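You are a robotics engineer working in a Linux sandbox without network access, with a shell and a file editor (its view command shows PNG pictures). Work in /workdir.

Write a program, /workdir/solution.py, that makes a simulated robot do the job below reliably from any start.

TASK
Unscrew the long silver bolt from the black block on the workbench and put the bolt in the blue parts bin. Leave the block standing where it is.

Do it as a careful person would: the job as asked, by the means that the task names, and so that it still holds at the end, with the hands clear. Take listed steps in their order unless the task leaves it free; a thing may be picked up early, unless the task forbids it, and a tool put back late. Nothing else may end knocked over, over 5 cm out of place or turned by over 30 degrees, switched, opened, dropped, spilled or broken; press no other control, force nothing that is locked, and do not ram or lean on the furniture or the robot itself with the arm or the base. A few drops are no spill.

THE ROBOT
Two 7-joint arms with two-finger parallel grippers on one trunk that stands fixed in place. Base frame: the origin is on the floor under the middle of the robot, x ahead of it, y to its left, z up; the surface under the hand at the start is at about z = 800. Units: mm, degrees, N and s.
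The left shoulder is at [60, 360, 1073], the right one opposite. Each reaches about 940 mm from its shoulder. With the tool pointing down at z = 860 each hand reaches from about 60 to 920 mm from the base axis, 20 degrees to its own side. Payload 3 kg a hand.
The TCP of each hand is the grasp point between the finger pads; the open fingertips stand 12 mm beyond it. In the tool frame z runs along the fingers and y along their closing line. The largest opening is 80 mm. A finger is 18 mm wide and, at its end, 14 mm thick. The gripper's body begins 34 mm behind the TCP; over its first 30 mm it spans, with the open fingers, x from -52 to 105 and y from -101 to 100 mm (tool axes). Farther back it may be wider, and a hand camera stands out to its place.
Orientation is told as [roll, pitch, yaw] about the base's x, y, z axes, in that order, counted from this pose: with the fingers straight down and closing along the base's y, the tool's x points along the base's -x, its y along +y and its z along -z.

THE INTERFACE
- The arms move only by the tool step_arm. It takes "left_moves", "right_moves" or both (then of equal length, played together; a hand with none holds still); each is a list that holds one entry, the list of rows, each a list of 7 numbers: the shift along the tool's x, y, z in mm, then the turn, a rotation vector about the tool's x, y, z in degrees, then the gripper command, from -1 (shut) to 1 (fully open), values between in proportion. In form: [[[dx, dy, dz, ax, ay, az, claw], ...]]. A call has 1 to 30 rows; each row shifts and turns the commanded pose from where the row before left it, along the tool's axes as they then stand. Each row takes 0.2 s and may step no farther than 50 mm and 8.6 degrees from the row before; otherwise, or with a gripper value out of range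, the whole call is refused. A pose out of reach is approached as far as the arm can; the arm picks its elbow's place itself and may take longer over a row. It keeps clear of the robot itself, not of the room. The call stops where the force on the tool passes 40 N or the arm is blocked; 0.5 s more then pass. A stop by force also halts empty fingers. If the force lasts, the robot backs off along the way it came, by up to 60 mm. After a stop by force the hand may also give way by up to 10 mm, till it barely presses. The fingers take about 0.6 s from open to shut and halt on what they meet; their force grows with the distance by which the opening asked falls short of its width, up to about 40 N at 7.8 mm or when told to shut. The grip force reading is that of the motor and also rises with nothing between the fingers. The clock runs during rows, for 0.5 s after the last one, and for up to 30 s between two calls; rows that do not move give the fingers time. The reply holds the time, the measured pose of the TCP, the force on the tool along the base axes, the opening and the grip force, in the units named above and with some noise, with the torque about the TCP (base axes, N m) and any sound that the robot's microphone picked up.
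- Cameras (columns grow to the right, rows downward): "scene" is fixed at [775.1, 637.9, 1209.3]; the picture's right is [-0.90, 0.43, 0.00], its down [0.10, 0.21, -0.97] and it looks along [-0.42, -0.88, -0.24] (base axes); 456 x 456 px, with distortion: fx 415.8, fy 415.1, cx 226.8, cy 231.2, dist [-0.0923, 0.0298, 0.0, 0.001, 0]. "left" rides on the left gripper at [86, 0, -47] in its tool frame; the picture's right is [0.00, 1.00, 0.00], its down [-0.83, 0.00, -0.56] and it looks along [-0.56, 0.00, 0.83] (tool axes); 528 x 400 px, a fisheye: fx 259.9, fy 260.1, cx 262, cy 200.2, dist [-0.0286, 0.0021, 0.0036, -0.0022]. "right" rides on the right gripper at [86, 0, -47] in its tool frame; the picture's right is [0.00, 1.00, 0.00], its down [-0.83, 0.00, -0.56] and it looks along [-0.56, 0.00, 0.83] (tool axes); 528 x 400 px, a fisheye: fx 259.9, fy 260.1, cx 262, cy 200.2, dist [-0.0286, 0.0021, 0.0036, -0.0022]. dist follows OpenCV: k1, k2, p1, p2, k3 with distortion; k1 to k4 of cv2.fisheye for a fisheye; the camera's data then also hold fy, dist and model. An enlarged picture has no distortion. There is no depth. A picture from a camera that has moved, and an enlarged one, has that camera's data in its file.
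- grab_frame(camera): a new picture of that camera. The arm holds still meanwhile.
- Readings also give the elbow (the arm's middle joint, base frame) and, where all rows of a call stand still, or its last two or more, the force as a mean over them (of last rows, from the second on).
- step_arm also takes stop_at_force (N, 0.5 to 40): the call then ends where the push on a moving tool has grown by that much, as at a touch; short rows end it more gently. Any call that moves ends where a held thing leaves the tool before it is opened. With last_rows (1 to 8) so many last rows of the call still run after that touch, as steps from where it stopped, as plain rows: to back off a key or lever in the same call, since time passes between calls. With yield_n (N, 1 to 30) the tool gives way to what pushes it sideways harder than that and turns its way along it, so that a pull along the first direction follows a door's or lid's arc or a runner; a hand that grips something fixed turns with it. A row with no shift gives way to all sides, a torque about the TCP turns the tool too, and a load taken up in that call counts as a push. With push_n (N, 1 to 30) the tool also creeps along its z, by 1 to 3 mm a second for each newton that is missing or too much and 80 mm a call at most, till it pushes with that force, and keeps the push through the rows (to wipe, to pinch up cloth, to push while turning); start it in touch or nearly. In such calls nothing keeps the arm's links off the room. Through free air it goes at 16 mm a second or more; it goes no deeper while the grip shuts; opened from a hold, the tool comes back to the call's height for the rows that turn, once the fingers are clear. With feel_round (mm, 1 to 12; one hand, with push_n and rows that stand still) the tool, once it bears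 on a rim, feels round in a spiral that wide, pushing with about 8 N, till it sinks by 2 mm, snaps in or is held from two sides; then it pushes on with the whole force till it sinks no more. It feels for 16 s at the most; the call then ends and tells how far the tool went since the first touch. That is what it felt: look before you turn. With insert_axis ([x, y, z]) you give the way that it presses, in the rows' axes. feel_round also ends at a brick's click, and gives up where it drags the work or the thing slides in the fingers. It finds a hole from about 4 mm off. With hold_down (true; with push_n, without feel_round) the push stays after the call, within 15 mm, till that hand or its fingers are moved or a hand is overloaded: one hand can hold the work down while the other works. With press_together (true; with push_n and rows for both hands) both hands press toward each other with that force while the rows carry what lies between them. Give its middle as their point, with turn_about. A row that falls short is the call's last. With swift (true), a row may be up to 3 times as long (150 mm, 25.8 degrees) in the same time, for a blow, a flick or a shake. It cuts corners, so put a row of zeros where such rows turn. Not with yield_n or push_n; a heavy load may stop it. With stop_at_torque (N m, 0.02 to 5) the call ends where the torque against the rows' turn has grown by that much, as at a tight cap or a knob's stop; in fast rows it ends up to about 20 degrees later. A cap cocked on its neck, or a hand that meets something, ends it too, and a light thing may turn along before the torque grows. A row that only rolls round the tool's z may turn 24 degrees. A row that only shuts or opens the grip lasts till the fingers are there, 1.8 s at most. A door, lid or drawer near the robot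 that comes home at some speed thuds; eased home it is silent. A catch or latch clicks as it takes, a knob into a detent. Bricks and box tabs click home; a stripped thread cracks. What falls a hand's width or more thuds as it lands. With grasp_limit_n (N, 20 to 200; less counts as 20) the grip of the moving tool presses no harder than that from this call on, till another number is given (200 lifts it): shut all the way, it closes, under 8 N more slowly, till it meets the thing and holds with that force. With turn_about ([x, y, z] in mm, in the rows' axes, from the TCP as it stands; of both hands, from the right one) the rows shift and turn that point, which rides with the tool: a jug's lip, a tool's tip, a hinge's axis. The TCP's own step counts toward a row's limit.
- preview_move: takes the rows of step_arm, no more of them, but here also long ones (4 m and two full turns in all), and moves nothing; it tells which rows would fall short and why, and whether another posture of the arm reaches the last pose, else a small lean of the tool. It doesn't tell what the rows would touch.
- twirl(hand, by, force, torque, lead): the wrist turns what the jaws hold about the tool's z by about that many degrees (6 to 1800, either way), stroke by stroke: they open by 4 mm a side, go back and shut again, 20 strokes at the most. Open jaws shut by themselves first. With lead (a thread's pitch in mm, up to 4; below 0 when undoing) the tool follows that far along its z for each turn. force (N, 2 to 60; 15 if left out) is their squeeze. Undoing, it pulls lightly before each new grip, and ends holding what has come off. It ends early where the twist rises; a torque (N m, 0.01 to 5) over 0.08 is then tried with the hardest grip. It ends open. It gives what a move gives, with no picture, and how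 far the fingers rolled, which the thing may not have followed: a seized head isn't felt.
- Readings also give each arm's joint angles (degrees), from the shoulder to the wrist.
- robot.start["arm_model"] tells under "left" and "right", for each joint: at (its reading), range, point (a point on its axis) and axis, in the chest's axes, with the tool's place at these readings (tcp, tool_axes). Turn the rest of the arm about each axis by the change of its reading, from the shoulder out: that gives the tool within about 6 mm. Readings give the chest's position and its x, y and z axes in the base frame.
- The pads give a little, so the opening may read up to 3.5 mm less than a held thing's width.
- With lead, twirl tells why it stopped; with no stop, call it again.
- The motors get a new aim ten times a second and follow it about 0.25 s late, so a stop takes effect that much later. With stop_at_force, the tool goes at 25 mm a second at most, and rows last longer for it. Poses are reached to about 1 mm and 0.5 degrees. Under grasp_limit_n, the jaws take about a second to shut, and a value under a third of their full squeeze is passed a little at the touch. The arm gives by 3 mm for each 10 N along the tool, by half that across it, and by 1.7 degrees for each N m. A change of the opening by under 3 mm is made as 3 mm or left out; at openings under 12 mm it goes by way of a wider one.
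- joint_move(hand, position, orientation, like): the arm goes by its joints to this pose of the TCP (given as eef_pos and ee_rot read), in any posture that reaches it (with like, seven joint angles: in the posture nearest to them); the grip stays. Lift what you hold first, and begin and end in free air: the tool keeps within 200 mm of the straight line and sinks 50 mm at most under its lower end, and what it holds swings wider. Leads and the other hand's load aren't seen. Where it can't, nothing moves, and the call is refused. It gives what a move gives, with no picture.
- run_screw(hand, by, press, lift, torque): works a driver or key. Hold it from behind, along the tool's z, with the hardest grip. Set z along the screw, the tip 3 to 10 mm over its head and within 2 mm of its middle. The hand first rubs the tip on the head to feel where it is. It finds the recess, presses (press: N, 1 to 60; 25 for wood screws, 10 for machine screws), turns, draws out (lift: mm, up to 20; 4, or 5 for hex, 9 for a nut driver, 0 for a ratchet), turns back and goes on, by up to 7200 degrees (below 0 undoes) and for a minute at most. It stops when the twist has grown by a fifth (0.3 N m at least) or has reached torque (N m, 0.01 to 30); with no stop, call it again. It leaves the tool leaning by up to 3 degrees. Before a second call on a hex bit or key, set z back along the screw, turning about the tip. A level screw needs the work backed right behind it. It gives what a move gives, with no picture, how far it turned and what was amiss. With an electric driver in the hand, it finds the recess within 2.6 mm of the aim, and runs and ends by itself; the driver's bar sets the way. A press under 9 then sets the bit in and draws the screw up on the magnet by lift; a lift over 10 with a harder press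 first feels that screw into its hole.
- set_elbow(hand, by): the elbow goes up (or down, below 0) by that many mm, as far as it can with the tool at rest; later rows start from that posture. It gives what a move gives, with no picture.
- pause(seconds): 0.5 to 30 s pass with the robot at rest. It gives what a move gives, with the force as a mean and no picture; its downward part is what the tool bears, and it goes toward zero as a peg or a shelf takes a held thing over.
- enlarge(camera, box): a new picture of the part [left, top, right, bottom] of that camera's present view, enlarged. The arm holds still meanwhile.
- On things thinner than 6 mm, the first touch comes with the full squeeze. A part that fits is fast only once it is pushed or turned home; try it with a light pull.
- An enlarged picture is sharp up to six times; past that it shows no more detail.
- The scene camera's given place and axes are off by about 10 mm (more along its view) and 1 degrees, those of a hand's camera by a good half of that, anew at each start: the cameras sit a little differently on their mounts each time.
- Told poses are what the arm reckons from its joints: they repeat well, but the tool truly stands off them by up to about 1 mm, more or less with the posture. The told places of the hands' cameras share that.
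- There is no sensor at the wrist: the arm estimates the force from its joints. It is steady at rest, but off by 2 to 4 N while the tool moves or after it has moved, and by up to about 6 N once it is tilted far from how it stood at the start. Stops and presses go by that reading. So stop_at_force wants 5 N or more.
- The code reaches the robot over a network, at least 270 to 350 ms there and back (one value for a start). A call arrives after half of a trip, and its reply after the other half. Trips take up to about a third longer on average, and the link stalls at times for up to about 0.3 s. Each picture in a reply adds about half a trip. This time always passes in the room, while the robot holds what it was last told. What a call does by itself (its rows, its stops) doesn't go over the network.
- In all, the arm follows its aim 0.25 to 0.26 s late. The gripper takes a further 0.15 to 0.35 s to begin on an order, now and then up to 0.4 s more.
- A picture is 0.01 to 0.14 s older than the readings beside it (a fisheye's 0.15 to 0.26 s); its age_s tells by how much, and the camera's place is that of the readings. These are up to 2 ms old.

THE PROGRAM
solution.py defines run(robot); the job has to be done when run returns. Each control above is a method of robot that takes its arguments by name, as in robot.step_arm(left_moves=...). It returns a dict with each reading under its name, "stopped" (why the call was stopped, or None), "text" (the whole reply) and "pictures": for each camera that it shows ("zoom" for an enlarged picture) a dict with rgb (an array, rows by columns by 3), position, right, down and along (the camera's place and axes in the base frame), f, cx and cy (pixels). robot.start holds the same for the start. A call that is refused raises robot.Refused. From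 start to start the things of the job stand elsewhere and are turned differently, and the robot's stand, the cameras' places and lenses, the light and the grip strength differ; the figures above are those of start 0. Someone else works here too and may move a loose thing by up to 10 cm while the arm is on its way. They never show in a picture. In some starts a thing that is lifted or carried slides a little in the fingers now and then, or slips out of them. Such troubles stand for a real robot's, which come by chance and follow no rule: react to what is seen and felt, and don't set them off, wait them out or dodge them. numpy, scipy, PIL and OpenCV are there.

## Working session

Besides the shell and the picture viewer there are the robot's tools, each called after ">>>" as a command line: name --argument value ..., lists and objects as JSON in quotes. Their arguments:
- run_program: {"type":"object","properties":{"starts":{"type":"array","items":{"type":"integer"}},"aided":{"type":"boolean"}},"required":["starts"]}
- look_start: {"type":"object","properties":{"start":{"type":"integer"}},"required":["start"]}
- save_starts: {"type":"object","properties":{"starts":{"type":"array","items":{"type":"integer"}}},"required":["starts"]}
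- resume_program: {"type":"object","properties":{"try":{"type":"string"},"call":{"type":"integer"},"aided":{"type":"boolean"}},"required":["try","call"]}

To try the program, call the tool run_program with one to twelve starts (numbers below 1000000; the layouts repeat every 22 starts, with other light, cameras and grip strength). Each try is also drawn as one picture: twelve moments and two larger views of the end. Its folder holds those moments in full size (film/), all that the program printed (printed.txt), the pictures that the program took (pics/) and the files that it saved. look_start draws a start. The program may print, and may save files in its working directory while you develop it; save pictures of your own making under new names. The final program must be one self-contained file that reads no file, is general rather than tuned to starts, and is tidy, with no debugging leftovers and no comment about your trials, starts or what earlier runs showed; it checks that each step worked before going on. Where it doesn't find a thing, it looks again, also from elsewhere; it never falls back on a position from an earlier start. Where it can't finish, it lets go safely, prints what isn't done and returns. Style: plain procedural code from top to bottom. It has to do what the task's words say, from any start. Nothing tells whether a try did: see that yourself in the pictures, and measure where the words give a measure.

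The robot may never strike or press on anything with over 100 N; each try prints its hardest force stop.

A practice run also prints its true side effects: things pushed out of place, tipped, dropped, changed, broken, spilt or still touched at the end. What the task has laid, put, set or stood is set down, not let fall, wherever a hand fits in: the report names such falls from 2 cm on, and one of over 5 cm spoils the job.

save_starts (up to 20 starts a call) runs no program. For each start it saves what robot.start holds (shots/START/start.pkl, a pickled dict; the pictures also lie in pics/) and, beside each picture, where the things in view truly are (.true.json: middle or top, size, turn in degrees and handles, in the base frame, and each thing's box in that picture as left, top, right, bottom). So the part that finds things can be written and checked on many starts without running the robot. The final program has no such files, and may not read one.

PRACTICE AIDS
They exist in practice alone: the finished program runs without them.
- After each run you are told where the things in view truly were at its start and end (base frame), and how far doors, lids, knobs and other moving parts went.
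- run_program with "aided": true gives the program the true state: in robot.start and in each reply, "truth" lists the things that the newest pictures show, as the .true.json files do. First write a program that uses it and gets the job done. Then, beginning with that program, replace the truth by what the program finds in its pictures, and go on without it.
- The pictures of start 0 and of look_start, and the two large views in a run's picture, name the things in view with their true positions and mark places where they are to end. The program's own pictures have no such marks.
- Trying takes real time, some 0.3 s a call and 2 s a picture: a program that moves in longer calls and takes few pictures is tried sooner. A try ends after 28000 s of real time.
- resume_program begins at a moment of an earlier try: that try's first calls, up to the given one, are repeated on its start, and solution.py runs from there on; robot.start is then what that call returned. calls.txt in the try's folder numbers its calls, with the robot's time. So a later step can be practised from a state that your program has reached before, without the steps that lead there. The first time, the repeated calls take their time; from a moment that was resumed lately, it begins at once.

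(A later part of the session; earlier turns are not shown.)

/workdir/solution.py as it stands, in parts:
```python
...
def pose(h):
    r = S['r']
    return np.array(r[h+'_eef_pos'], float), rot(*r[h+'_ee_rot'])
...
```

View /workdir/pics/a.png

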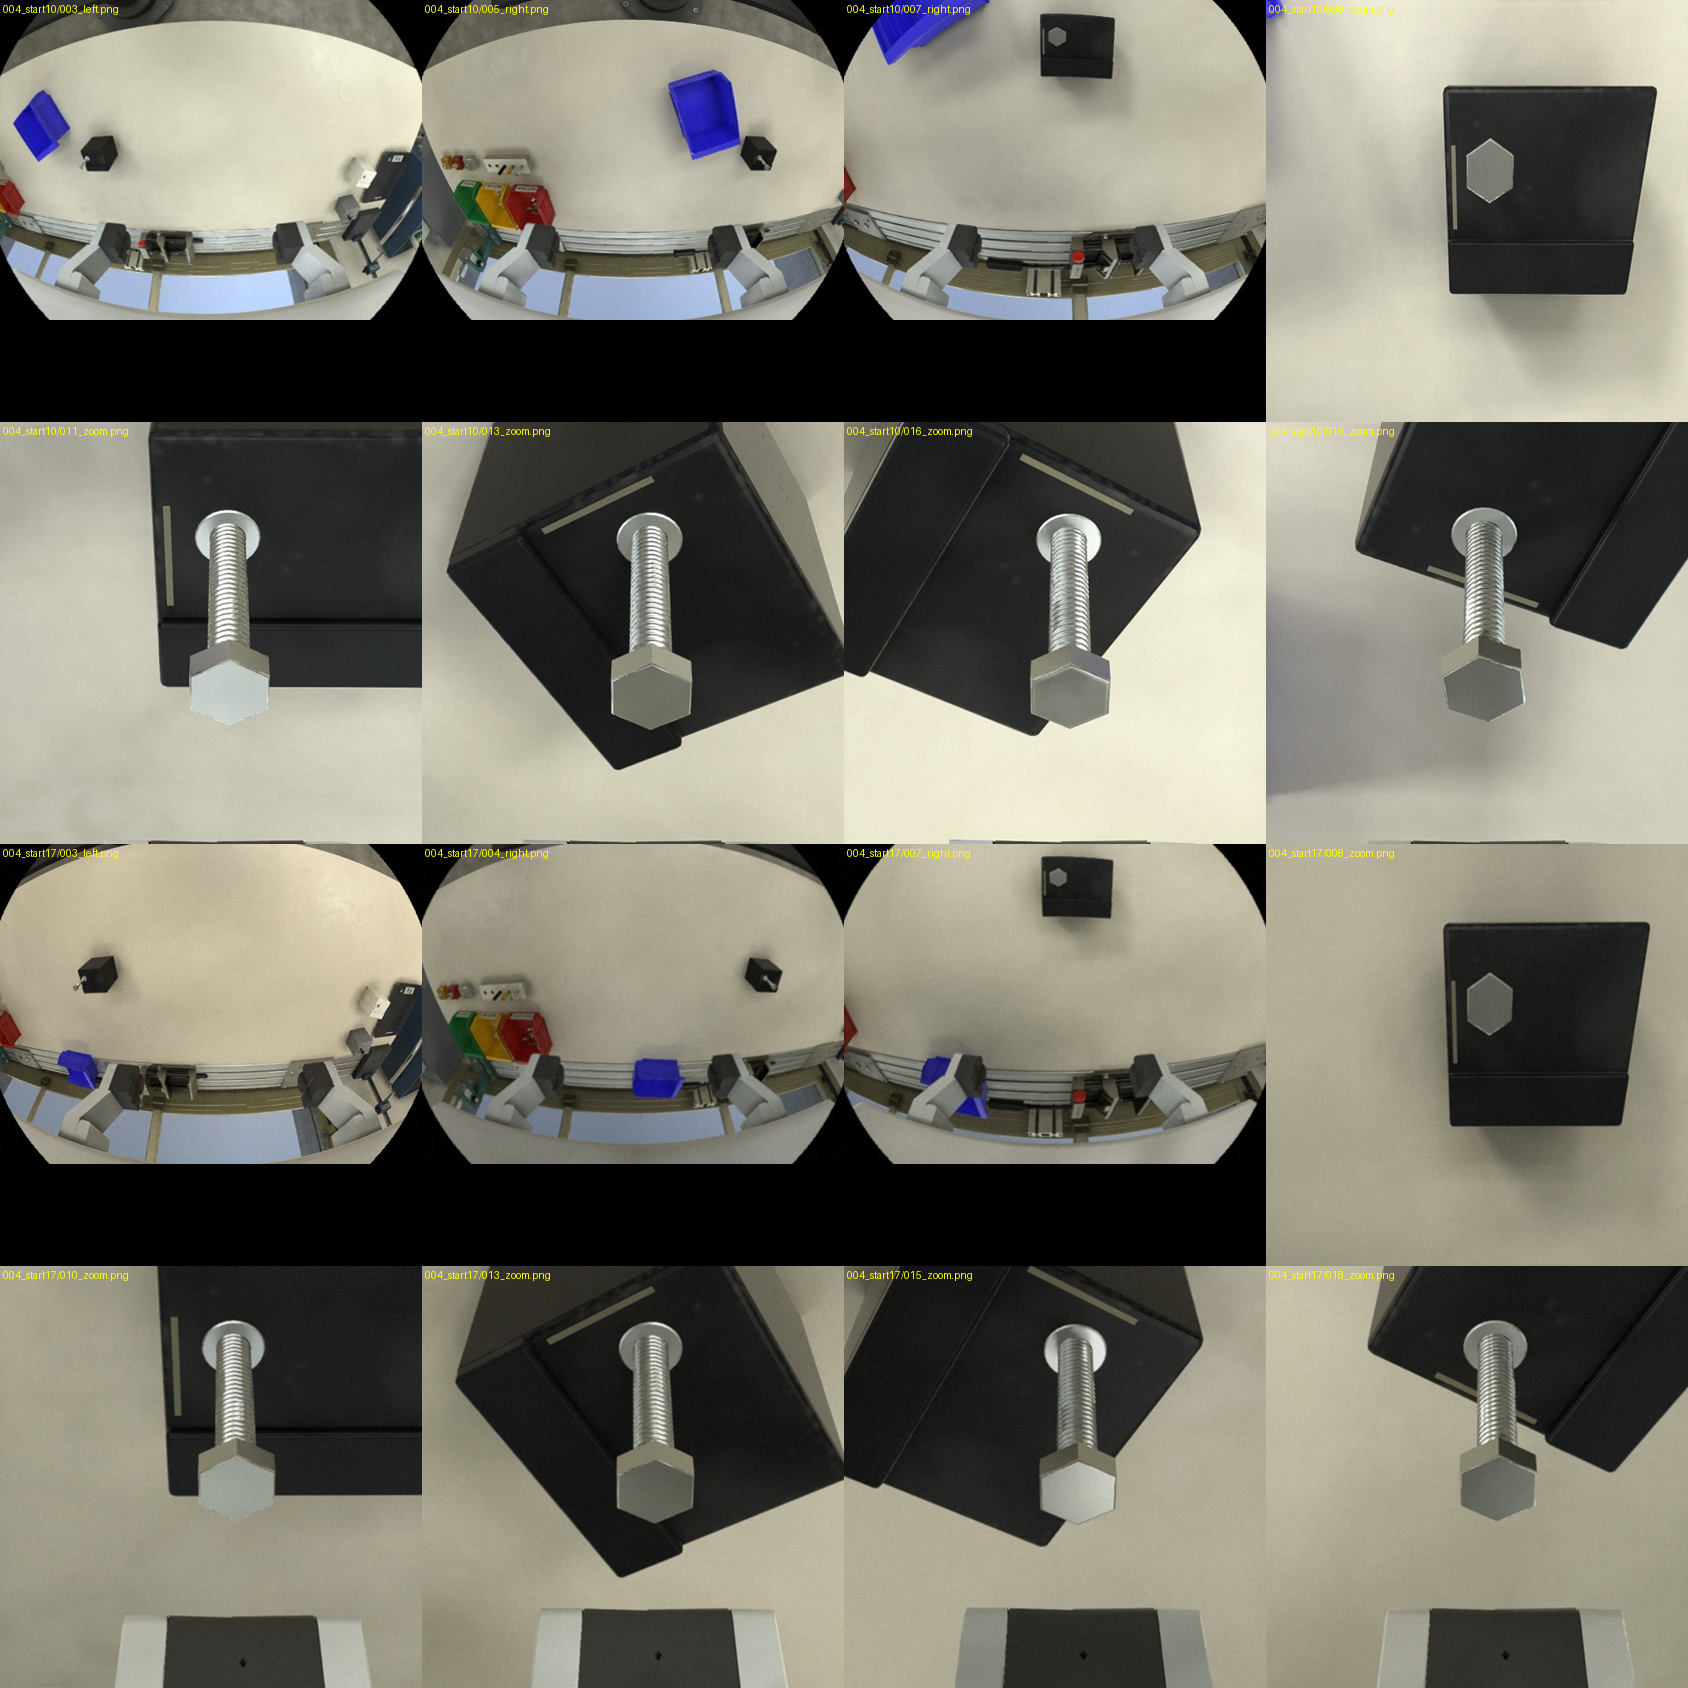

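```bash
cd /workdir; cat > dev/shape.py <<'E'
import numpy as np, cv2, pickle, json
from scipy.optimize import least_squares
def rays(pic, uv):
    uv=np.asarray(uv,float).reshape(-1,1,2)
    K=np.array([[pic['f'],0,pic['cx']],[0,pic.get('fy',pic['f']),pic['cy']],[0,0,1]])
    if pic.get('model')=='fisheye': xy=cv2.fisheye.undistortPoints(uv,K,np.array(pic['dist'],float))
    else: xy=cv2.undistortPoints(uv,K,np.array(pic.get('dist',np.zeros(5)),float))
    xy=xy.reshape(-1,2)
    return xy[:,:1]*pic['right']+xy[:,1:]*pic['down']+pic['along']
def onplane(c,d,z): return c[:2]+d[:,:2]*((z-c[2])/d[:,2:])
A=np.radians(np.arange(0,360,10)); D=np.c_[np.cos(A),np.sin(A)]
data=[]
for i in range(22):
    s=pickle.load(open(f'shots/{i}/start.pkl','rb'))
    for c in ['left','right']:
        pic=s['pictures'][c]; im=pic['rgb'].astype(float)
        T=[t for t in json.load(open(f'shots/{i}/pics/000_{c}.true.json'))['things'] if t['name']=='parts bin']
        t=max(T,key=lambda t:t['centre'][1])
        m=(im[...,2]>1.6*im[...,:2].max(2)+12).astype(np.uint8)
        cs,_=cv2.findContours(m,cv2.RETR_EXTERNAL,cv2.CHAIN_APPROX_NONE)
        if not cs: continue
        k=max(cs,key=cv2.contourArea).reshape(-1,2)
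        if len(k)<100 or k[:,1].min()<3 or np.hypot(k[:,0]-264,k[:,1]-200).max()>250 or k[:,1].max()>275: continue
        P=onplane(pic['position'],rays(pic,k),838)
        data.append((pic['position'],(P@D.T).max(0),t))
print(len(data))
def model(q):
    wb,lb0,lb1,wt,l0,l1,wf,lf,hf=q
    return np.array([[s*a,b,c] for s in (1,-1) for a,b,c in [(wb,lb0,0),(wb,lb1,0),(wt,l0,76),(wt,l1,76),(wf,lf,hf)]])
def res(q,sg):
    out=[]
    for c,sup,t in data:
        a=np.radians(t['yaw']); V=model(q)*[1,sg,1]
        W=np.c_[V[:,:2]@np.array([[np.cos(a),np.sin(a)],[-np.sin(a),np.cos(a)]])+t['centre'][:2],V[:,2]+800]
        e=(onplane(c,W-c,838)@D.T).max(0)-sup
        e-=D@np.linalg.lstsq(D,e,rcond=None)[0]*0.8
        out.append(e)
    return np.concatenate(out)
for sg in (1,-1):
    f=least_squares(res,[48,-60,55,52,-69,40,50,69,40],args=(sg,),loss='soft_l1'); print(sg,f.x.round(1),np.std(f.fun))
E
python3 dev/shape.py
```

```text
23
1 [ 46.  -62.4  50.4  50.2 -53.2  69.7  52.4  56.7  10.8] 2.6010576114169317
-1 [ 49.6 -52.1  42.1  50.1 -68.7  53.5  47.9  69.   19.1] 2.384380352463446
```

```bash
cd /workdir; python3 -c "
from PIL import Image
C=[(3,'scene',(155,280,265,390)),(2,'right',(290,85,430,225)),(7,'right',(300,30,450,180)),(1,'scene',(275,270,385,380)),(5,'scene',(55,280,175,400)),(9,'right',(295,105,425,235))]
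M=Image.new('RGB',(1200,800))
for j,(i,c,b) in enumerate(C): M.paste(Image.open(f'shots/{i}/pics/000_{c}.png').crop(b).resize((400,400),Image.BICUBIC),((j%3)*400,(j//3)*400))
M.save('pics/a.png')"
```

```text
(no output)
```

View /workdir/pics/a.png

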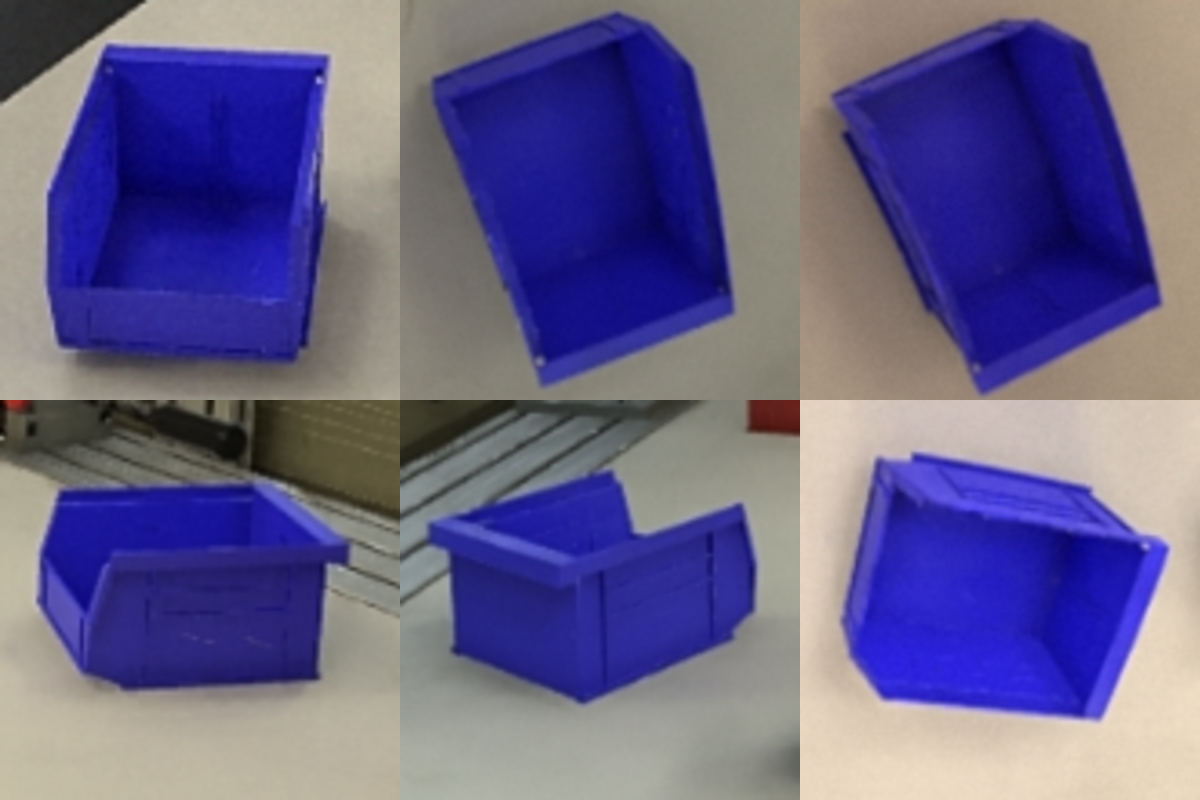

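```bash
cd /workdir; cat > dev/base.py <<'E'
"""Unscrew the long bolt from the black block and set it down in the blue bin.

Lengths are in mm and angles in degrees; places are in the base frame.
"""
import cv2
import numpy as np
from scipy.optimize import least_squares
from scipy.spatial.transform import Rotation

HANDS = {"left": 1, "right": -1}                 # the side of the trunk, along y
SHOULDER = np.array([60.0, 360.0])
TOOL_DOWN = np.diag([-1.0, 1.0, -1.0])
CAMERA = np.array([86.0, 0.0, -47.0])            # in the tool frame
FINGERTIP = 12.0                                 # beyond the TCP
PALM = 34.0                                      # behind the TCP
BENCH = 800.0

# The outer corners of the two known things, from the middle of their foot.
BLOCK_HEIGHT = 65.0
BLOCK = np.array([[x, y, z] for x in (-30.5, 30.5) for y in (-27.5, 27.5) for z in (0, BLOCK_HEIGHT)])
BIN_HEIGHT = 76.0
BIN = np.array([[x, y, z] for x in (-51, 51) for y, z in
                [(54, 0), (69, 66), (69, BIN_HEIGHT), (-50, BIN_HEIGHT), (-69, 40), (-66, 14), (-42, 0)]], float)

BOLT_LENGTH = 49.0
HEAD_FLATS = 11.1
HEAD_HEIGHT = 4.0
PITCH = 1.27


class GiveUp(Exception):
    """A step can't be done; the text says what is left undone."""


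def trace(*words):
    pass


# ---------------------------------------------------------------- geometry

def flat_turn(yaw):
    a = np.radians(yaw)
    return np.array([[np.cos(a), -np.sin(a)], [np.sin(a), np.cos(a)]])


def tool_axes(angles):
    return Rotation.from_euler("xyz", angles, degrees=True).as_matrix() @ TOOL_DOWN


def nearest_angle(angle, near, period=360.0):
    return near + (angle - near + period / 2) % period - period / 2


def lens(pic):
    matrix = np.array([[pic["f"], 0, pic["cx"]], [0, pic.get("fy", pic["f"]), pic["cy"]], [0, 0, 1]], float)
    return matrix, np.array(pic.get("dist", np.zeros(5)), float)


def pixel_rays(pic, pixels):
    """The directions in which these pixels look."""
    undistort = cv2.fisheye.undistortPoints if pic.get("model") == "fisheye" else cv2.undistortPoints
    xy = undistort(np.asarray(pixels, float).reshape(-1, 1, 2), *lens(pic)).reshape(-1, 2)
    return xy[:, :1] * pic["right"] + xy[:, 1:] * pic["down"] + pic["along"]


def project(pic, points):
    """The pixels at which a hand camera, or its enlarged picture, shows these points."""
    seen = (np.reshape(points, (-1, 3)) - pic["position"]) @ np.array([pic["right"], pic["down"], pic["along"]]).T
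    matrix, dist = lens(pic)
    if pic.get("model") == "fisheye":
        off = np.maximum(np.hypot(seen[:, 0], seen[:, 1]), 1e-9)
        angle = np.arctan2(off, seen[:, 2])
        scale = angle * (1 + sum(k * angle ** (2 * i + 2) for i, k in enumerate(dist))) / off
    else:
        scale = 1 / np.maximum(seen[:, 2], 1e-9)
    return seen[:, :2] * scale[:, None] * np.diag(matrix)[:2] + matrix[:2, 2]


def on_level(pic, rays, z):
    """Where rays from the camera meet the level z."""
    return pic["position"][:2] + rays[:, :2] * ((z - pic["position"][2]) / np.minimum(rays[:, 2:], -1e-3))


# ------------------------------------------------------------------ motion

def command(rig, control, **arguments):
    """Call a control of the robot and keep its readings."""
    rig["now"] = getattr(rig["robot"], control)(**arguments)
    return rig["now"]["stopped"]


def place_of(rig, hand):
    return np.array(rig["now"][hand + "_eef_pos"], float)


def angles_of(rig, hand):
    return np.array(rig["now"][hand + "_ee_rot"], float)


def easy_yaw(rig, hand):
    """The yaw, counted on from the present one, that puts the last joint in the middle of its range."""
    model = rig["robot"].start["arm_model"][hand]
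    sense = -np.sign(np.dot(model["axis"][6], model["tool_axes"][2]))
    return angles_of(rig, hand)[2] + sense * (np.mean(model["range"][6]) - rig["now"][hand + "_joint angles"][6])


def rows_to(rig, hand, place, yaw, pitch=0.0, step=35.0, turn=8.0):
    """Rows along a straight line to that pose, turning the way that the wrist has room for."""
    here, angles = place_of(rig, hand), angles_of(rig, hand)
    way = np.asarray(place, float) - here
    swing = np.array([0.0, pitch, nearest_angle(yaw, easy_yaw(rig, hand))]) - angles
    count = int(max(1, np.ceil(np.linalg.norm(way) / step), np.ceil(np.linalg.norm(swing) / turn)))
    frames = [tool_axes(angles + swing * i / count) for i in range(count + 1)]
    claw = rig["opening"][hand] / 40 - 1
    return [[*(a.T @ way / count).tolist(), *Rotation.from_matrix(a.T @ b).as_rotvec(degrees=True).tolist(), claw]
            for a, b in zip(frames, frames[1:])]


def move(rig, hand, place, yaw=None, pitch=0.0, step=35.0, touch=None):
    """Go to that pose; with touch, no farther than till that force is met. Returns why it stopped, if it did."""
    rows = rows_to(rig, hand, place, angles_of(rig, hand)[2] if yaw is None else yaw, pitch, step)
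    limits = {} if touch is None else {"stop_at_force": touch}
    for first in range(0, len(rows), 30):
        stopped = command(rig, "step_arm", **{hand + "_moves": [rows[first:first + 30]]}, **limits)
        if stopped:
            return stopped
    return None


def settle(rig, hand, place, yaw, within=0.35):
    """Go to that pose and take out what is left of the arm's lag."""
    for _ in range(4):
        if move(rig, hand, place, yaw):
            return False
        if np.linalg.norm(place_of(rig, hand) - place) < within:
            return True
    return np.linalg.norm(place_of(rig, hand) - place) < 2


def set_opening(rig, hand, opening):
    rig["opening"][hand] = float(opening)
    command(rig, "step_arm", **{hand + "_moves": [[[0, 0, 0, 0, 0, 0, opening / 40 - 1]] * 3]})
    return rig["now"][hand + "_opening"]


# ------------------------------------------------------------------ vision

def picture(rig, hand):
    return rig["robot"].grab_frame(camera=hand)["pictures"][hand]


def close_up(rig, hand, point, half):
    """An enlarged picture of the pixels within half of where that point is seen."""
    first = rig["robot"].start["pictures"][hand]
    start_axes = tool_axes(rig["robot"].start[hand + "_ee_rot"])
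    in_tool = tool_axes(angles_of(rig, hand)).T @ (np.asarray(point) - place_of(rig, hand))
    pixel = project(first, rig["robot"].start[hand + "_eef_pos"] + start_axes @ in_tool)[0]
    u, v = np.clip(pixel, half, np.array(first["rgb"].shape[1::-1]) - half).astype(int).tolist()
    return rig["robot"].enlarge(camera=hand, box=[u - half, v - half, u + half, v + half])["pictures"]["zoom"]


def smooth(pic):
    return cv2.GaussianBlur(pic["rgb"].astype(np.float32), (0, 0), 0.8)


def blue_mask(rgb):
    return rgb[..., 2] > 1.6 * rgb[..., :2].max(axis=2) + 12


def black_mask(rgb):
    value = rgb.max(axis=2)
    bright = np.percentile(value, 75)
    return (value < 0.45 * bright) & (value - rgb.min(axis=2) < 0.12 * bright)


def outlines(mask, smallest):
    """The outer borders of a mask's blobs, the largest first."""
    mask = cv2.morphologyEx(mask.astype(np.uint8), cv2.MORPH_OPEN, np.ones((3, 3), np.uint8))
    found, _ = cv2.findContours(mask, cv2.RETR_EXTERNAL, cv2.CHAIN_APPROX_NONE)
    found = sorted((c for c in found if cv2.contourArea(c) > smallest), key=cv2.contourArea, reverse=True)
    return [c.reshape(-1, 2) for c in found]


def fit_outline(pic, outline, corners):
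    """Stand a thing with these corners on the bench so that it fills the outline: x, y, yaw and the misfit."""
    level = BENCH + corners[:, 2].max() / 2
    seen = on_level(pic, pixel_rays(pic, outline), level)
    compass = np.array([flat_turn(a)[:, 0] for a in range(0, 360, 10)])
    extent = (seen @ compass.T).max(axis=0)

    def misfit(pose):
        points = np.c_[corners[:, :2] @ flat_turn(pose[2]).T + pose[:2], corners[:, 2] + BENCH]
        return (on_level(pic, points - pic["position"], level) @ compass.T).max(axis=0) - extent

    best = min((least_squares(misfit, [*seen.mean(axis=0), yaw], max_nfev=25) for yaw in range(0, 360, 45)),
               key=lambda fit: fit.cost)
    return best.x, float(np.sqrt(np.mean(best.fun ** 2)))


def find_thing(pic, mask, corners, tolerance):
    """The pose of the blob that is shaped most like the thing, or None."""
    fits = []
    for outline in outlines(mask, 120)[:12]:
        rays = pixel_rays(pic, outline)
        span = np.ptp(on_level(pic, rays, BENCH + corners[:, 2].max() / 2), axis=0).max()
        if rays[:, 2].max() < -0.2 and 0.7 < span / np.ptp(corners[:, :2], axis=0).max() < 2.6:
            fits.append(fit_outline(pic, outline, corners))
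    fits.sort(key=lambda fit: fit[1])
    trace("fits", [(f[0].round(1).tolist(), round(f[1], 1)) for f in fits[:3]])
    return fits[0][0] if fits and fits[0][1] < tolerance else None


def find_block(pic):
    return find_thing(pic, black_mask(smooth(pic)), BLOCK, 4.0)


def find_bin(pic):
    return find_thing(pic, blue_mask(smooth(pic)), BIN, 6.0)


def find_head(pic):
    """The bolt's head as a bright spot on the block, seen from above.

    Returns the slope of the ray to its middle, its width as an angle, the yaw of a corner,
    and how like a hexagon it is (1 at best); or None.
    """
    rgb = smooth(pic)
    black = black_mask(rgb)
    blobs = outlines(black, 0.03 * black.size)
    if not blobs:
        return None
    top = np.zeros(black.shape, np.uint8)
    cv2.fillConvexPoly(top, cv2.convexHull(blobs[0]), 1)
    grey = rgb.mean(axis=2)
    dark = np.median(grey[black & (top > 0)])
    depth = cv2.distanceTransform(top & ~black, cv2.DIST_L2, 5)
    v, u = np.unravel_index(depth.argmax(), depth.shape)
    radius = depth.max()
    if radius < 6:
        return None
    rows, columns = np.indices(black.shape)
    off = np.hypot(columns - u, rows - v)
    bright = np.median(grey[off < 0.8 * radius])
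    spots = outlines((grey > dark + 0.45 * (bright - dark)) & (top > 0) & (off < 1.7 * radius), radius ** 2)
    if not spots:
        return None
    rays = pixel_rays(pic, spots[0])
    border = (rays[:, :2] / -rays[:, 2:]).astype(np.float32)
    moments = cv2.moments(border * 1000)
    middle = np.array([moments["m10"], moments["m01"]]) / moments["m00"] / 1000
    width = np.sqrt(moments["m00"] / np.sin(np.pi / 3)) / 1000
    spokes = (border - middle) @ np.array([1, 1j])
    around = np.linspace(-np.pi, np.pi, 180, endpoint=False)
    profile = np.interp(around, np.angle(spokes), np.abs(spokes), period=2 * np.pi)
    sixth = np.mean(profile * np.exp(6j * around))
    return middle, width, np.degrees(np.angle(sixth)) / 6, 2 * abs(sixth) ** 2 / np.var(profile)
E
cat > dev/steps.py <<'E'


# ------------------------------------------------------------------- steps

def look_round(rig):
    """Find block and bin from high above the bench."""
    block = bin_ = None
    for x, y in [(380, 220), (520, 150), (300, 380), (560, 400)]:
        for hand, side in HANDS.items():
            move(rig, hand, [x, side * y, BENCH + 350], 0)
            pic = picture(rig, hand)
            block = find_block(pic) if block is None else block
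            bin_ = find_bin(pic) if bin_ is None else bin_
        if block is not None and bin_ is not None:
            return block, bin_
    raise GiveUp("the %s wasn't found" % ("black block" if block is None else "blue bin"))


def camera_over(rig, hand, spot, yaw, z):
    return move(rig, hand, [*(spot + flat_turn(yaw) @ [CAMERA[0], 0]), z], yaw)


def sight_head(rig, hand, spot, yaw):
    """Bring the camera straight over the head. Returns its place, its top's level and a corner's yaw, or None."""
    for _ in range(5):
        camera_over(rig, hand, spot, yaw, BENCH + 195)
        pic = close_up(rig, hand, [*spot, BENCH + BLOCK_HEIGHT], 70)
        head = find_head(pic)
        trace("head", head)
        if head is None:
            return None
        slope, width, corner, likeness = head
        distance = HEAD_FLATS / width
        spot = pic["position"][:2] + slope * np.clip(distance, 100, 170)
        if np.linalg.norm(slope) < 0.02 and likeness > 0.6:
            return spot, pic["position"][2] - distance, corner
    return None


def locate_bolt(rig, hand, block):
    spot, sights = block[:2], []
    yaws = easy_yaw(rig, hand) + np.array([-90.0, 0.0, 90.0]) * -HANDS[hand]
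    for yaw in yaws:
        sight = sight_head(rig, hand, spot, yaw)
        if sight is None:
            return None
        spot = sight[0]
        sights.append(sight)
    system = np.vstack([np.c_[np.eye(2), flat_turn(yaw)] for yaw in yaws])
    spots = np.concatenate([sight[0] for sight in sights])
    solution = np.linalg.lstsq(system, spots, rcond=None)[0]
    trace("located", solution.round(2), (system @ solution - spots).round(2), [(round(s[1], 1), round(s[2], 1)) for s in sights])
    return solution[:2], np.mean([sight[1] for sight in sights]), sights[-1][2]
E
cat > dev/log.py <<'E'


import pickle as _pickle
_log = open('log.txt', 'w')
def trace(*words):
    print('   #', *words, file=_log, flush=True)
class _Proxy:
    def __init__(s, robot):
        s._r = robot; s.start = robot.start; s.Refused = robot.Refused; s.n = 0; s.last = {}
        s._truth(robot.start)
    def _truth(s, r):
        T = [t for t in r.get('truth', []) if t['name'] in ('long bolt', 'test block') or (t['name'] == 'parts bin' and t['centre'][1] > -420)]
        if T: print('   T', '; '.join('%s %s y%s t%s' % (t['name'].split()[1], [int(c) for c in t['centre']], int(t['yaw']), t['tilt']) for t in sorted(T, key=lambda t: t['name'])), file=_log, flush=True)
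    def __getattr__(s, name):
        f = getattr(s._r, name)
        def g(**kw):
            r = f(**kw); s.n += 1
            h = kw.get('hand') or kw.get('camera') or ('left' if 'left_moves' in kw else 'right')
            a = {k: (len(v[0]) if k.endswith('moves') else v) for k, v in kw.items() if k not in ('hand', 'camera')}
            if h+'_eef_pos' in r:
                print(s.n, r['t'], name, h[0], a, r[h+'_eef_pos'], r[h+'_ee_rot'], 'F', r[h+'_contact_force'], 'o', r[h+'_opening'], r[h+'_finger_force'], 'j7', r[h+'_joint angles'][6], r.get('fingers rolled', ''), r.get('strokes', ''), r['stopped'] or '', [l for l in r['text'].split('\n') if 'sound' in l or 'heard' in l or 'short' in l] or '', file=_log, flush=True)
            else:
                print(s.n, name, h[0], a, file=_log, flush=True)
                for c, p in r.get('pictures', {}).items():
                    _pickle.dump((p, r.get('truth')), open('p%03d_%s.pkl' % (s.n, c), 'wb'))
                s._truth(r)
            return r
        return g
_run = run
def run(robot):
    _run(_Proxy(robot))
E
cat > dev/e3.py <<'E'
def run(robot):
    rig = {"robot": robot, "now": robot.start, "opening": {hand: 80.0 for hand in HANDS}}
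    block, bin_ = look_round(rig)
    hand = min(HANDS, key=lambda h: max(np.linalg.norm(t[:2] - SHOULDER * [1, HANDS[h]]) for t in (block, bin_)))
    other = [h for h in HANDS if h != hand][0]
    move(rig, other, [300, HANDS[other] * 480, BENCH + 350], 0)
    move(rig, hand, [*block[:2], BENCH + 230], 0)
    block = find_block(picture(rig, hand))
    spot, top, corner = locate_bolt(rig, hand, block)
    yaw = nearest_angle(corner, easy_yaw(rig, hand) - 90, 60)
    set_opening(rig, hand, 0)
    settle(rig, hand, [*spot, top + 24], yaw)
    move(rig, hand, [*spot, top], yaw, step=1.5, touch=5)
    top = place_of(rig, hand)[2] - FINGERTIP
    trace('top', top)
    move(rig, hand, [*spot, top + 22], yaw)
    set_opening(rig, hand, 24)
    move(rig, hand, [*spot, top - 2], yaw, touch=8)
    done = 0
    for k in range(24):
        settle(rig, hand, [*spot, top - 2 + done / 360 * PITCH], yaw)
        find_block(picture(rig, hand))
        st = command(rig, 'twirl', hand=hand, by=-180, lead=-PITCH)
        done += 180
        if st: break
        rig['opening'][hand] = 20
    set_opening(rig, hand, 0)
    p = place_of(rig, hand)
    picture(rig, hand)
    move(rig, hand, [p[0], p[1], 945])
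    find_block(picture(rig, hand))
    p = bin_[:2]
    move(rig, hand, [*p, 990], 0)
    bin_ = find_bin(picture(rig, hand))
    move(rig, hand, [*bin_[:2], 935], 0)
    find_bin(picture(rig, hand))
    move(rig, hand, [*bin_[:2], 865], 0, touch=8)
    picture(rig, hand)
    move(rig, hand, [*bin_[:2], 844], 0, touch=5, step=1)
    picture(rig, hand)
    set_opening(rig, hand, 22)
    picture(rig, hand)
    move(rig, hand, [*bin_[:2], 960], 0)
    move(rig, hand, [*(bin_[:2]+[30,0]), 1000], 0)
    find_bin(picture(rig, hand))
E
cat dev/base.py dev/steps.py dev/e3.py dev/log.py > solution.py; python3 -c "import solution"; rm -f log.txt
```

```text
(no output)
```

>>> run_program --starts '[0,3,10,17]' --aided true

```text
start 0: the program crashed; ended at 31 s after 25 calls; force stops 0; side effects: none; picture: runs/005_start0/film.png
truly, at the start (base frame, mm): long bolt middle [463.0, 82.0, 880.0], turned -90.0 degrees; parts bin middle [654.0, -297.0, 838.0], turned 27.0 degrees; test block middle [470.0, 100.0, 834.0], turned -90.0 degrees; dowel pin middle [522.0, -479.0, 831.0], turned -90.0 degrees; dowel pin middle [522.0, -507.0, 831.0], turned -90.0 degrees; dowel pin middle [522.0, -535.0, 831.0], turned -90.0 degrees; vise release button middle [816.0, 127.0, 848.0], slid to -0.0 (shut 0.0, open 6.0); pin rack middle [522.0, -535.0, 811.0], turned -90.0 degrees; parts bin middle [664.0, -490.0, 838.0], turned -90.0 degrees; medium bolt middle [652.0, -477.0, 807.0], turned -8.0 degrees; short bolt middle [671.0, -480.0, 814.0], turned -139.0 degrees; vise jaw middle [864.0, 196.0, 833.0], slid to 61.6 (shut 0.0, open 97.0)
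truly, at the end (base frame, mm): long bolt middle [463.0, 82.0, 880.0], turned -90.0 degrees; parts bin middle [654.0, -297.0, 838.0], turned 27.0 degrees; test block middle [470.0, 100.0, 834.0], turned -90.0 degrees
truly, parts that move: vise release button slides from 0 (shut) to 6 (open) mm: -0 at the start, -0 to -0 on the way, -0 at the end; vise jaw slides from 0 (shut) to 97 (open) mm: 61.6 at the start, 61.6 to 61.6 on the way, 61.6 at the end; vise handle turns from 0 (shut) to 360 (open) degrees: 0 at the start, 0 to 0 on the way, 0 at the end
Traceback (most recent call last):
  File "solution.py", line 385, in run
    _run(_Proxy(robot))
    ~~~~^^^^^^^^^^^^^^^
  File "solution.py", line 318, in run
    spot, top, corner = locate_bolt(rig, hand, block)
    ^^^^^^^^^^^^^^^^^
TypeError: cannot unpack non-iterable NoneType object

start 3: the program ran to its end; ended at 416 s after 138 calls; force stops 0; side effects: none; picture: runs/005_start3/film.png
truly, at the start (base frame, mm): long bolt middle [463.0, 82.0, 880.0], turned -90.0 degrees; parts bin middle [379.0, -33.0, 838.0], turned 24.0 degrees; test block middle [470.0, 100.0, 834.0], turned -90.0 degrees; vise release button middle [816.0, 127.0, 848.0], slid to -0.0 (shut 0.0, open 6.0); vise handle middle [864.0, 14.0, 847.0], turned to 0.0 degrees (shut 0.0, open 360.0); vise jaw middle [864.0, 196.0, 833.0], slid to 61.6 (shut 0.0, open 97.0)
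truly, at the end (base frame, mm): long bolt middle [388.0, -33.0, 827.0], turned 90.0 degrees; parts bin middle [379.0, -33.0, 838.0], turned 24.0 degrees; test block middle [469.0, 100.0, 834.0], turned -87.0 degrees; dowel pin middle [522.0, -479.0, 831.0], turned -90.0 degrees; dowel pin middle [522.0, -507.0, 831.0], turned -90.0 degrees; dowel pin middle [522.0, -535.0, 831.0], turned -90.0 degrees; pin rack middle [522.0, -535.0, 811.0], turned -90.0 degrees; silver housing bushing middle [520.0, -680.0, 829.0], slid to 0.0 (shut 0.0, open 12.0)
truly, parts that move: vise release button slides from 0 (shut) to 6 (open) mm: -0 at the start, -0 to -0 on the way, -0 at the end; vise handle turns from 0 (shut) to 360 (open) degrees: 0 at the start, 0 to 0 on the way, 0 at the end; vise jaw slides from 0 (shut) to 97 (open) mm: 61.6 at the start, 61.6 to 61.6 on the way, 61.6 at the end; silver housing bushing slides from 0 (shut) to 12 (open) mm: 0 at the start, 0 to 0 on the way, 0 at the end

start 10: the program ran to its end; ended at 416 s after 144 calls; force stops 0; side effects: none; picture: runs/005_start10/film.png
truly, at the start (base frame, mm): long bolt middle [513.0, 132.0, 880.0], turned -90.0 degrees; parts bin middle [430.0, -12.0, 838.0], turned -68.0 degrees; test block middle [520.0, 150.0, 834.0], turned -90.0 degrees; dowel pin middle [572.0, -429.0, 831.0], turned -90.0 degrees; parts bin middle [714.0, -440.0, 838.0], turned -90.0 degrees; short bolt middle [721.0, -430.0, 814.0], turned -139.0 degrees; dowel pin middle [572.0, -457.0, 831.0], turned -90.0 degrees; medium bolt middle [702.0, -427.0, 807.0], turned -8.0 degrees; vise release button middle [866.0, 177.0, 848.0], slid to -0.0 (shut 0.0, open 6.0); medium bolt middle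 [732.0, -435.0, 807.0], turned -124.0 degrees; short bolt middle [743.0, -447.0, 807.0], turned 131.0 degrees; dowel pin middle [572.0, -485.0, 831.0], turned -90.0 degrees; medium bolt middle [741.0, -463.0, 810.0], turned 48.0 degrees; medium bolt middle [764.0, -453.0, 807.0], turned -179.0 degrees; pin rack middle [572.0, -485.0, 811.0], turned -90.0 degrees; vise jaw middle [914.0, 246.0, 833.0], slid to 61.6 (shut 0.0, open 97.0)
truly, at the end (base frame, mm): long bolt middle [428.0, -20.0, 827.0], turned 90.0 degrees; parts bin middle [430.0, -12.0, 838.0], turned -68.0 degrees; test block middle [512.0, 152.0, 834.0], turned -66.0 degrees; dowel pin middle [572.0, -485.0, 831.0], turned -90.0 degrees; dowel pin middle [572.0, -457.0, 831.0], turned -90.0 degrees; dowel pin middle [572.0, -429.0, 831.0], turned -90.0 degrees; pin rack middle [572.0, -485.0, 811.0], turned -90.0 degrees; silver housing bushing middle [570.0, -630.0, 829.0], slid to 0.0 (shut 0.0, open 12.0)
truly, parts that move: vise release button slides from 0 (shut) to 6 (open) mm: -0 at the start, -0 to -0 on the way, -0 at the end; vise jaw slides from 0 (shut) to 97 (open) mm: 61.6 at the start, 61.6 to 61.6 on the way, 61.6 at the end; silver housing bushing slides from 0 (shut) to 12 (open) mm: 0 at the start, 0 to 0 on the way, 0 at the end; vise handle turns from 0 (shut) to 360 (open) degrees: 0 at the start, 0 to 0 on the way, 0 at the end

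start 17: the program ran to its end; ended at 416 s after 143 calls; force stops 0; side effects: none; picture: runs/005_start17/film.png
truly, at the start (base frame, mm): long bolt middle [463.0, 132.0, 880.0], turned -90.0 degrees; parts bin middle [827.0, -79.0, 838.0], turned -7.0 degrees; dowel pin middle [522.0, -429.0, 831.0], turned -90.0 degrees; dowel pin middle [522.0, -457.0, 831.0], turned -90.0 degrees; test block middle [470.0, 150.0, 834.0], turned -90.0 degrees; vise release button middle [816.0, 177.0, 848.0], slid to -0.0 (shut 0.0, open 6.0); dowel pin middle [522.0, -485.0, 831.0], turned -90.0 degrees; vise jaw middle [864.0, 246.0, 833.0], slid to 61.6 (shut 0.0, open 97.0); parts bin middle [664.0, -440.0, 838.0], turned -90.0 degrees; pin rack middle [522.0, -485.0, 811.0], turned -90.0 degrees
truly, at the end (base frame, mm): long bolt middle [818.0, -81.0, 827.0], turned -150.0 degrees; parts bin middle [827.0, -79.0, 838.0], turned -7.0 degrees; vise handle middle [864.0, 64.0, 847.0], turned to 0.0 degrees (shut 0.0, open 360.0); vise release button middle [816.0, 177.0, 848.0], slid to -0.0 (shut 0.0, open 6.0); vise jaw middle [864.0, 246.0, 833.0], slid to 61.6 (shut 0.0, open 97.0); hex nut middle [870.0, -458.0, 816.0], turned -90.0 degrees; parts bin middle [664.0, -440.0, 838.0], turned -90.0 degrees; test block middle [470.0, 151.0, 834.0], turned -86.0 degrees
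truly, parts that move: vise release button slides from 0 (shut) to 6 (open) mm: -0 at the start, -0 to -0 on the way, -0 at the end; vise jaw slides from 0 (shut) to 97 (open) mm: 61.6 at the start, 61.6 to 61.6 on the way, 61.6 at the end; vise handle turns from 0 (shut) to 360 (open) degrees: 0 at the start, 0 to 0 on the way, 0 at the end
```

```bash
cd /workdir/runs; ls 005_start0 | head -30 | tr '\n' ' '; grep '#' 005_start0/log.txt | cut -c1-200; echo; for s in 3 10 17; do grep 'located\|# top' 005_start$s/log.txt; done; sed -n '/# top/,$p' 005_start10/log.txt | grep -v grab_frame | grep 'twirl\| T ' | cut -c1-170 | head -40
```

```text
calls.txt film film.png log.txt p002_left.pkl p004_right.pkl p007_right.pkl p009_zoom.pkl p011_zoom.pkl p013_zoom.pkl p015_zoom.pkl p017_zoom.pkl p019_zoom.pkl p021_zoom.pkl p023_zoom.pkl p025_zoom.pkl pics printed.txt solution.py    # fits [([471.3, 93.3, 90.0], 2.3), ([685.6, 759.4, 190.0], 30.2)]
   # fits [([646.2, -284.4, 20.0], 16.8)]
   # fits [([657.6, -290.4, 116.0], 3.3)]
   # fits [([475.1, 99.6, 90.0], 3.2), ([296.2, -209.2, -4.6], 19.2)]
   # head (array([-0.03202528, -0.09838874]), np.float64(0.08417899117148013), np.float64(4.408151661437471), np.float64(0.062157284217097535))
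   # head (array([-0.00268751, -0.00640662]), np.float64(0.07672690967464034), np.float64(0.3350255432374629), np.float64(0.8731647922943564))
   # head (array([-0.05340919,  0.04113702]), np.float64(0.07859914066379431), np.float64(0.3970498146056917), np.float64(0.4323027206024455))
   # head (array([0.00921597, 0.00585156]), np.float64(0.0771676316282307), np.float64(0.44509941808983816), np.float64(0.8712169399430311))
   # head (array([-0.04135229, -0.05991128]), np.float64(0.07903407941733967), np.float64(1.1329735115655828), np.float64(0.42522720344960857))
   # head (array([0.01006835, 0.02650274]), np.float64(0.03480507309403596), np.float64(3.685237416098085), np.float64(0.01123995306066597))
   # head (array([-0.00118652, -0.03394613]), np.float64(0.0410527680504442), np.float64(4.331979276349619), np.float64(0.0006408283615130966))
   # head (array([0.00280907, 0.03555642]), np.float64(0.07668693972309266), np.float64(0.3746614643471448), np.float64(0.8687522669067717))
   # head (array([0.01950676, 0.01767405]), np.float64(0.04983891319343604), np.float64(10.493567182035216), np.float64(0.019885821297000228))

   # located [462.21  81.56   6.81   2.17] [-0.09 -0.06  0.15 -0.03 -0.06  0.09] [(np.float64(903.4), np.float64(0.1)), (np.float64(903.8), np.float64(0.3)), (np.float64(903.6), np.float64(0.1))]
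   # top 904.5
   # located [513.06 132.1    3.13  -6.47] [-0.14 -0.03  0.16 -0.11 -0.03  0.14] [(np.float64(901.5), np.float64(0.7)), (np.float64(901.8), np.float64(0.9)), (np.float64(901.4), np.float64(0.6))]
   # top 904.2
   # located [463.65 132.92  -2.03   2.62] [-0.1  -0.05  0.05  0.15  0.05 -0.1 ] [(np.float64(898.6), np.float64(0.3)), (np.float64(899.6), np.float64(0.1)), (np.float64(898.8), np.float64(0.4))]
   # top 904.6
   T bolt [513, 132, 880] y-90 t0; bin [430, -12, 838] y-68 t0; block [520, 150, 834] y-90 t0
38 63.3 twirl l {'by': -180, 'lead': -1.27} [512.4, 131.6, 903.1] [0.0, -0.1, 1.2] F [0.1, -0.1, 0.1] o 18.4 0.1 j7 29.1 -180.0 2  
   T bolt [513, 131, 880] y91 t0; bin [430, -12, 838] y-68 t0; block [520, 149, 834] y-88 t0
44 84.5 twirl l {'by': -180, 'lead': -1.27} [512.7, 131.7, 903.8] [0.0, -0.3, 0.9] F [0.3, -0.4, -0.7] o 18.4 0.0 j7 29.0 -180.0 2  
   T bolt [513, 132, 881] y-89 t0; bin [430, -12, 838] y-68 t0; block [520, 149, 834] y-89 t0
50 105.6 twirl l {'by': -180, 'lead': -1.27} [512.0, 131.3, 903.7] [0.0, 0.1, 0.9] F [0.1, -0.3, 0.3] o 18.4 0.2 j7 29.0 -180.0 2  
   T bolt [513, 131, 882] y91 t0; bin [430, -12, 838] y-68 t0; block [520, 149, 834] y-88 t0
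56 126.9 twirl l {'by': -180, 'lead': -1.27} [512.9, 132.2, 903.7] [-0.2, 0.3, 1.0] F [-0.8, -0.3, 0.9] o 18.4 0.0 j7 28.8 -180.0 2  
   T bolt [514, 132, 882] y-89 t0; bin [430, -12, 838] y-68 t0; block [518, 150, 834] y-80 t0
62 147.9 twirl l {'by': -180, 'lead': -1.27} [513.2, 132.2, 904.8] [-0.1, -0.1, 1.3] F [-0.1, -0.6, -0.2] o 18.4 0.1 j7 29.4 -180.0 2  
   T bolt [513, 132, 883] y91 t0; bin [430, -12, 838] y-68 t0; block [517, 151, 834] y-80 t0
68 169.2 twirl l {'by': -180, 'lead': -1.27} [512.5, 130.4, 906.1] [0.2, 0.1, 1.0] F [-0.5, -0.6, -0.8] o 18.6 0.1 j7 29.8 -180.0 2  
   T bolt [513, 130, 884] y-89 t0; bin [430, -12, 838] y-68 t0; block [517, 149, 834] y-79 t0
72 188.1 twirl l {'by': -180, 'lead': -1.27} [511.9, 133.7, 905.9] [0.1, 0.3, 0.9] F [-0.4, 0.1, -0.5] o 18.6 0.1 j7 29.1 -180.0 2  
   T bolt [513, 134, 884] y91 t0; bin [430, -12, 838] y-68 t0; block [516, 152, 834] y-78 t0
78 209.1 twirl l {'by': -180, 'lead': -1.27} [513.3, 132.6, 906.9] [0.2, 0.2, 0.7] F [0.2, -0.3, -0.3] o 18.6 0.1 j7 29.3 -180.0 2  
   T bolt [513, 132, 885] y-89 t0; bin [430, -12, 838] y-68 t0; block [517, 151, 834] y-76 t0
84 230.1 twirl l {'by': -180, 'lead': -1.27} [512.6, 132.8, 907.2] [0.2, 0.4, 0.7] F [-0.6, -0.3, -0.4] o 18.4 0.0 j7 29.2 -180.0 2  
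   T bolt [512, 133, 885] y91 t0; bin [430, -12, 838] y-68 t0; block [516, 151, 834] y-77 t0
88 249.2 twirl l {'by': -180, 'lead': -1.27} [514.4, 132.3, 908.6] [0.1, -0.3, 1.0] F [-1.1, 0.1, -1.0] o 18.6 0.1 j7 29.7 -180.0 2  
   T bolt [516, 132, 886] y-89 t0; bin [430, -12, 838] y-68 t0; block [518, 151, 834] y-72 t0
94 270.0 twirl l {'by': -180, 'lead': -1.27} [513.4, 133.0, 909.6] [0.1, -0.1, 0.7] F [-0.9, -0.5, 0.0] o 18.4 0.1 j7 29.2 -180.0 2  
   T bolt [511, 133, 887] y91 t0; bin [430, -12, 838] y-68 t0; block [514, 152, 834] y-76 t0
99 290.4 twirl l {'by': -180, 'lead': -1.27} [513.1, 131.6, 910.4] [-0.3, 0.0, 1.2] F [0.7, -0.1, -0.2] o 18.6 0.0 j7 29.2 -180.0 2  
   T bolt [515, 131, 887] y-89 t0; bin [430, -12, 838] y-68 t0; block [516, 150, 834] y-71 t0
105 311.4 twirl l {'by': -180, 'lead': -1.27} [514.1, 131.3, 911.3] [0.1, 0.1, 0.5] F [0.4, 0.1, -0.3] o 18.4 0.1 j7 29.0 -180.0 2  
   T bolt [512, 131, 888] y91 t0; bin [430, -12, 838] y-68 t0; block [515, 150, 834] y-75 t0
111 332.6 twirl l {'by': -180, 'lead': -1.27} [511.5, 131.4, 910.2] [0.2, 0.0, 1.2] F [-0.3, 1.2, 0.0] o 18.6 0.0 j7 30.0 -180.0 2  
   T bolt [513, 131, 889] y-89 t0; bin [430, -12, 838] y-68 t0; block [515, 150, 834] y-74 t0
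117 353.9 twirl l {'by': -180, 'lead': -1.27} [512.4, 131.7, 910.9] [0.1, -0.1, 1.0] F [0.1, 0.1, -0.2] o 18.4 0.1 j7 29.7 -180.0 2  
   T bolt [513, 131, 889] y91 t0; bin [430, -12, 838] y-68 t0; block [516, 150, 834] y-74 t0
123 375.2 twirl l {'by': -180, 'lead': -1.27} [513.2, 132.6, 912.1] [-0.1, 0.1, 0.9] F [-0.6, 2.1, 0.4] o 18.4 0.1 j7 29.1 -180.0 2  
   T bolt [514, 132, 890] y-89 t0; bin [430, -12, 838] y-68 t0; block [513, 151, 834] y-64 t0
127 391.9 twirl l {'by': -180, 'lead': -1.27} [512.7, 132.9, 917.6] [0.1, -0.4, 0.8] F [-0.6, 1.1, -1.5] o 10.5 21.3 j7 29.4 -180.0 2 it has come off its thread and is st
   T bolt [512, 133, 896] y91 t1; bin [430, -12, 838] y-68 t0; block [512, 152, 834] y-66 t0
   T bolt [511, 133, 924] y91 t0; bin [430, -12, 838] y-68 t0; block [512, 152, 834] y-66 t0
   T bolt [429, -20, 968] y90 t0; bin [430, -12, 838] y-68 t0; block [512, 152, 834] y-66 t0
   T bolt [427, -21, 914] y90 t0; bin [430, -12, 838] y-68 t0; block [512, 152, 834] y-66 t0
   T bolt [427, -20, 843] y90 t0; bin [430, -12, 838] y-68 t0; block [512, 152, 834] y-66 t0
   T bolt [427, -20, 827] y90 t0; bin [430, -12, 838] y-68 t0; block [512, 152, 834] y-66 t0
```

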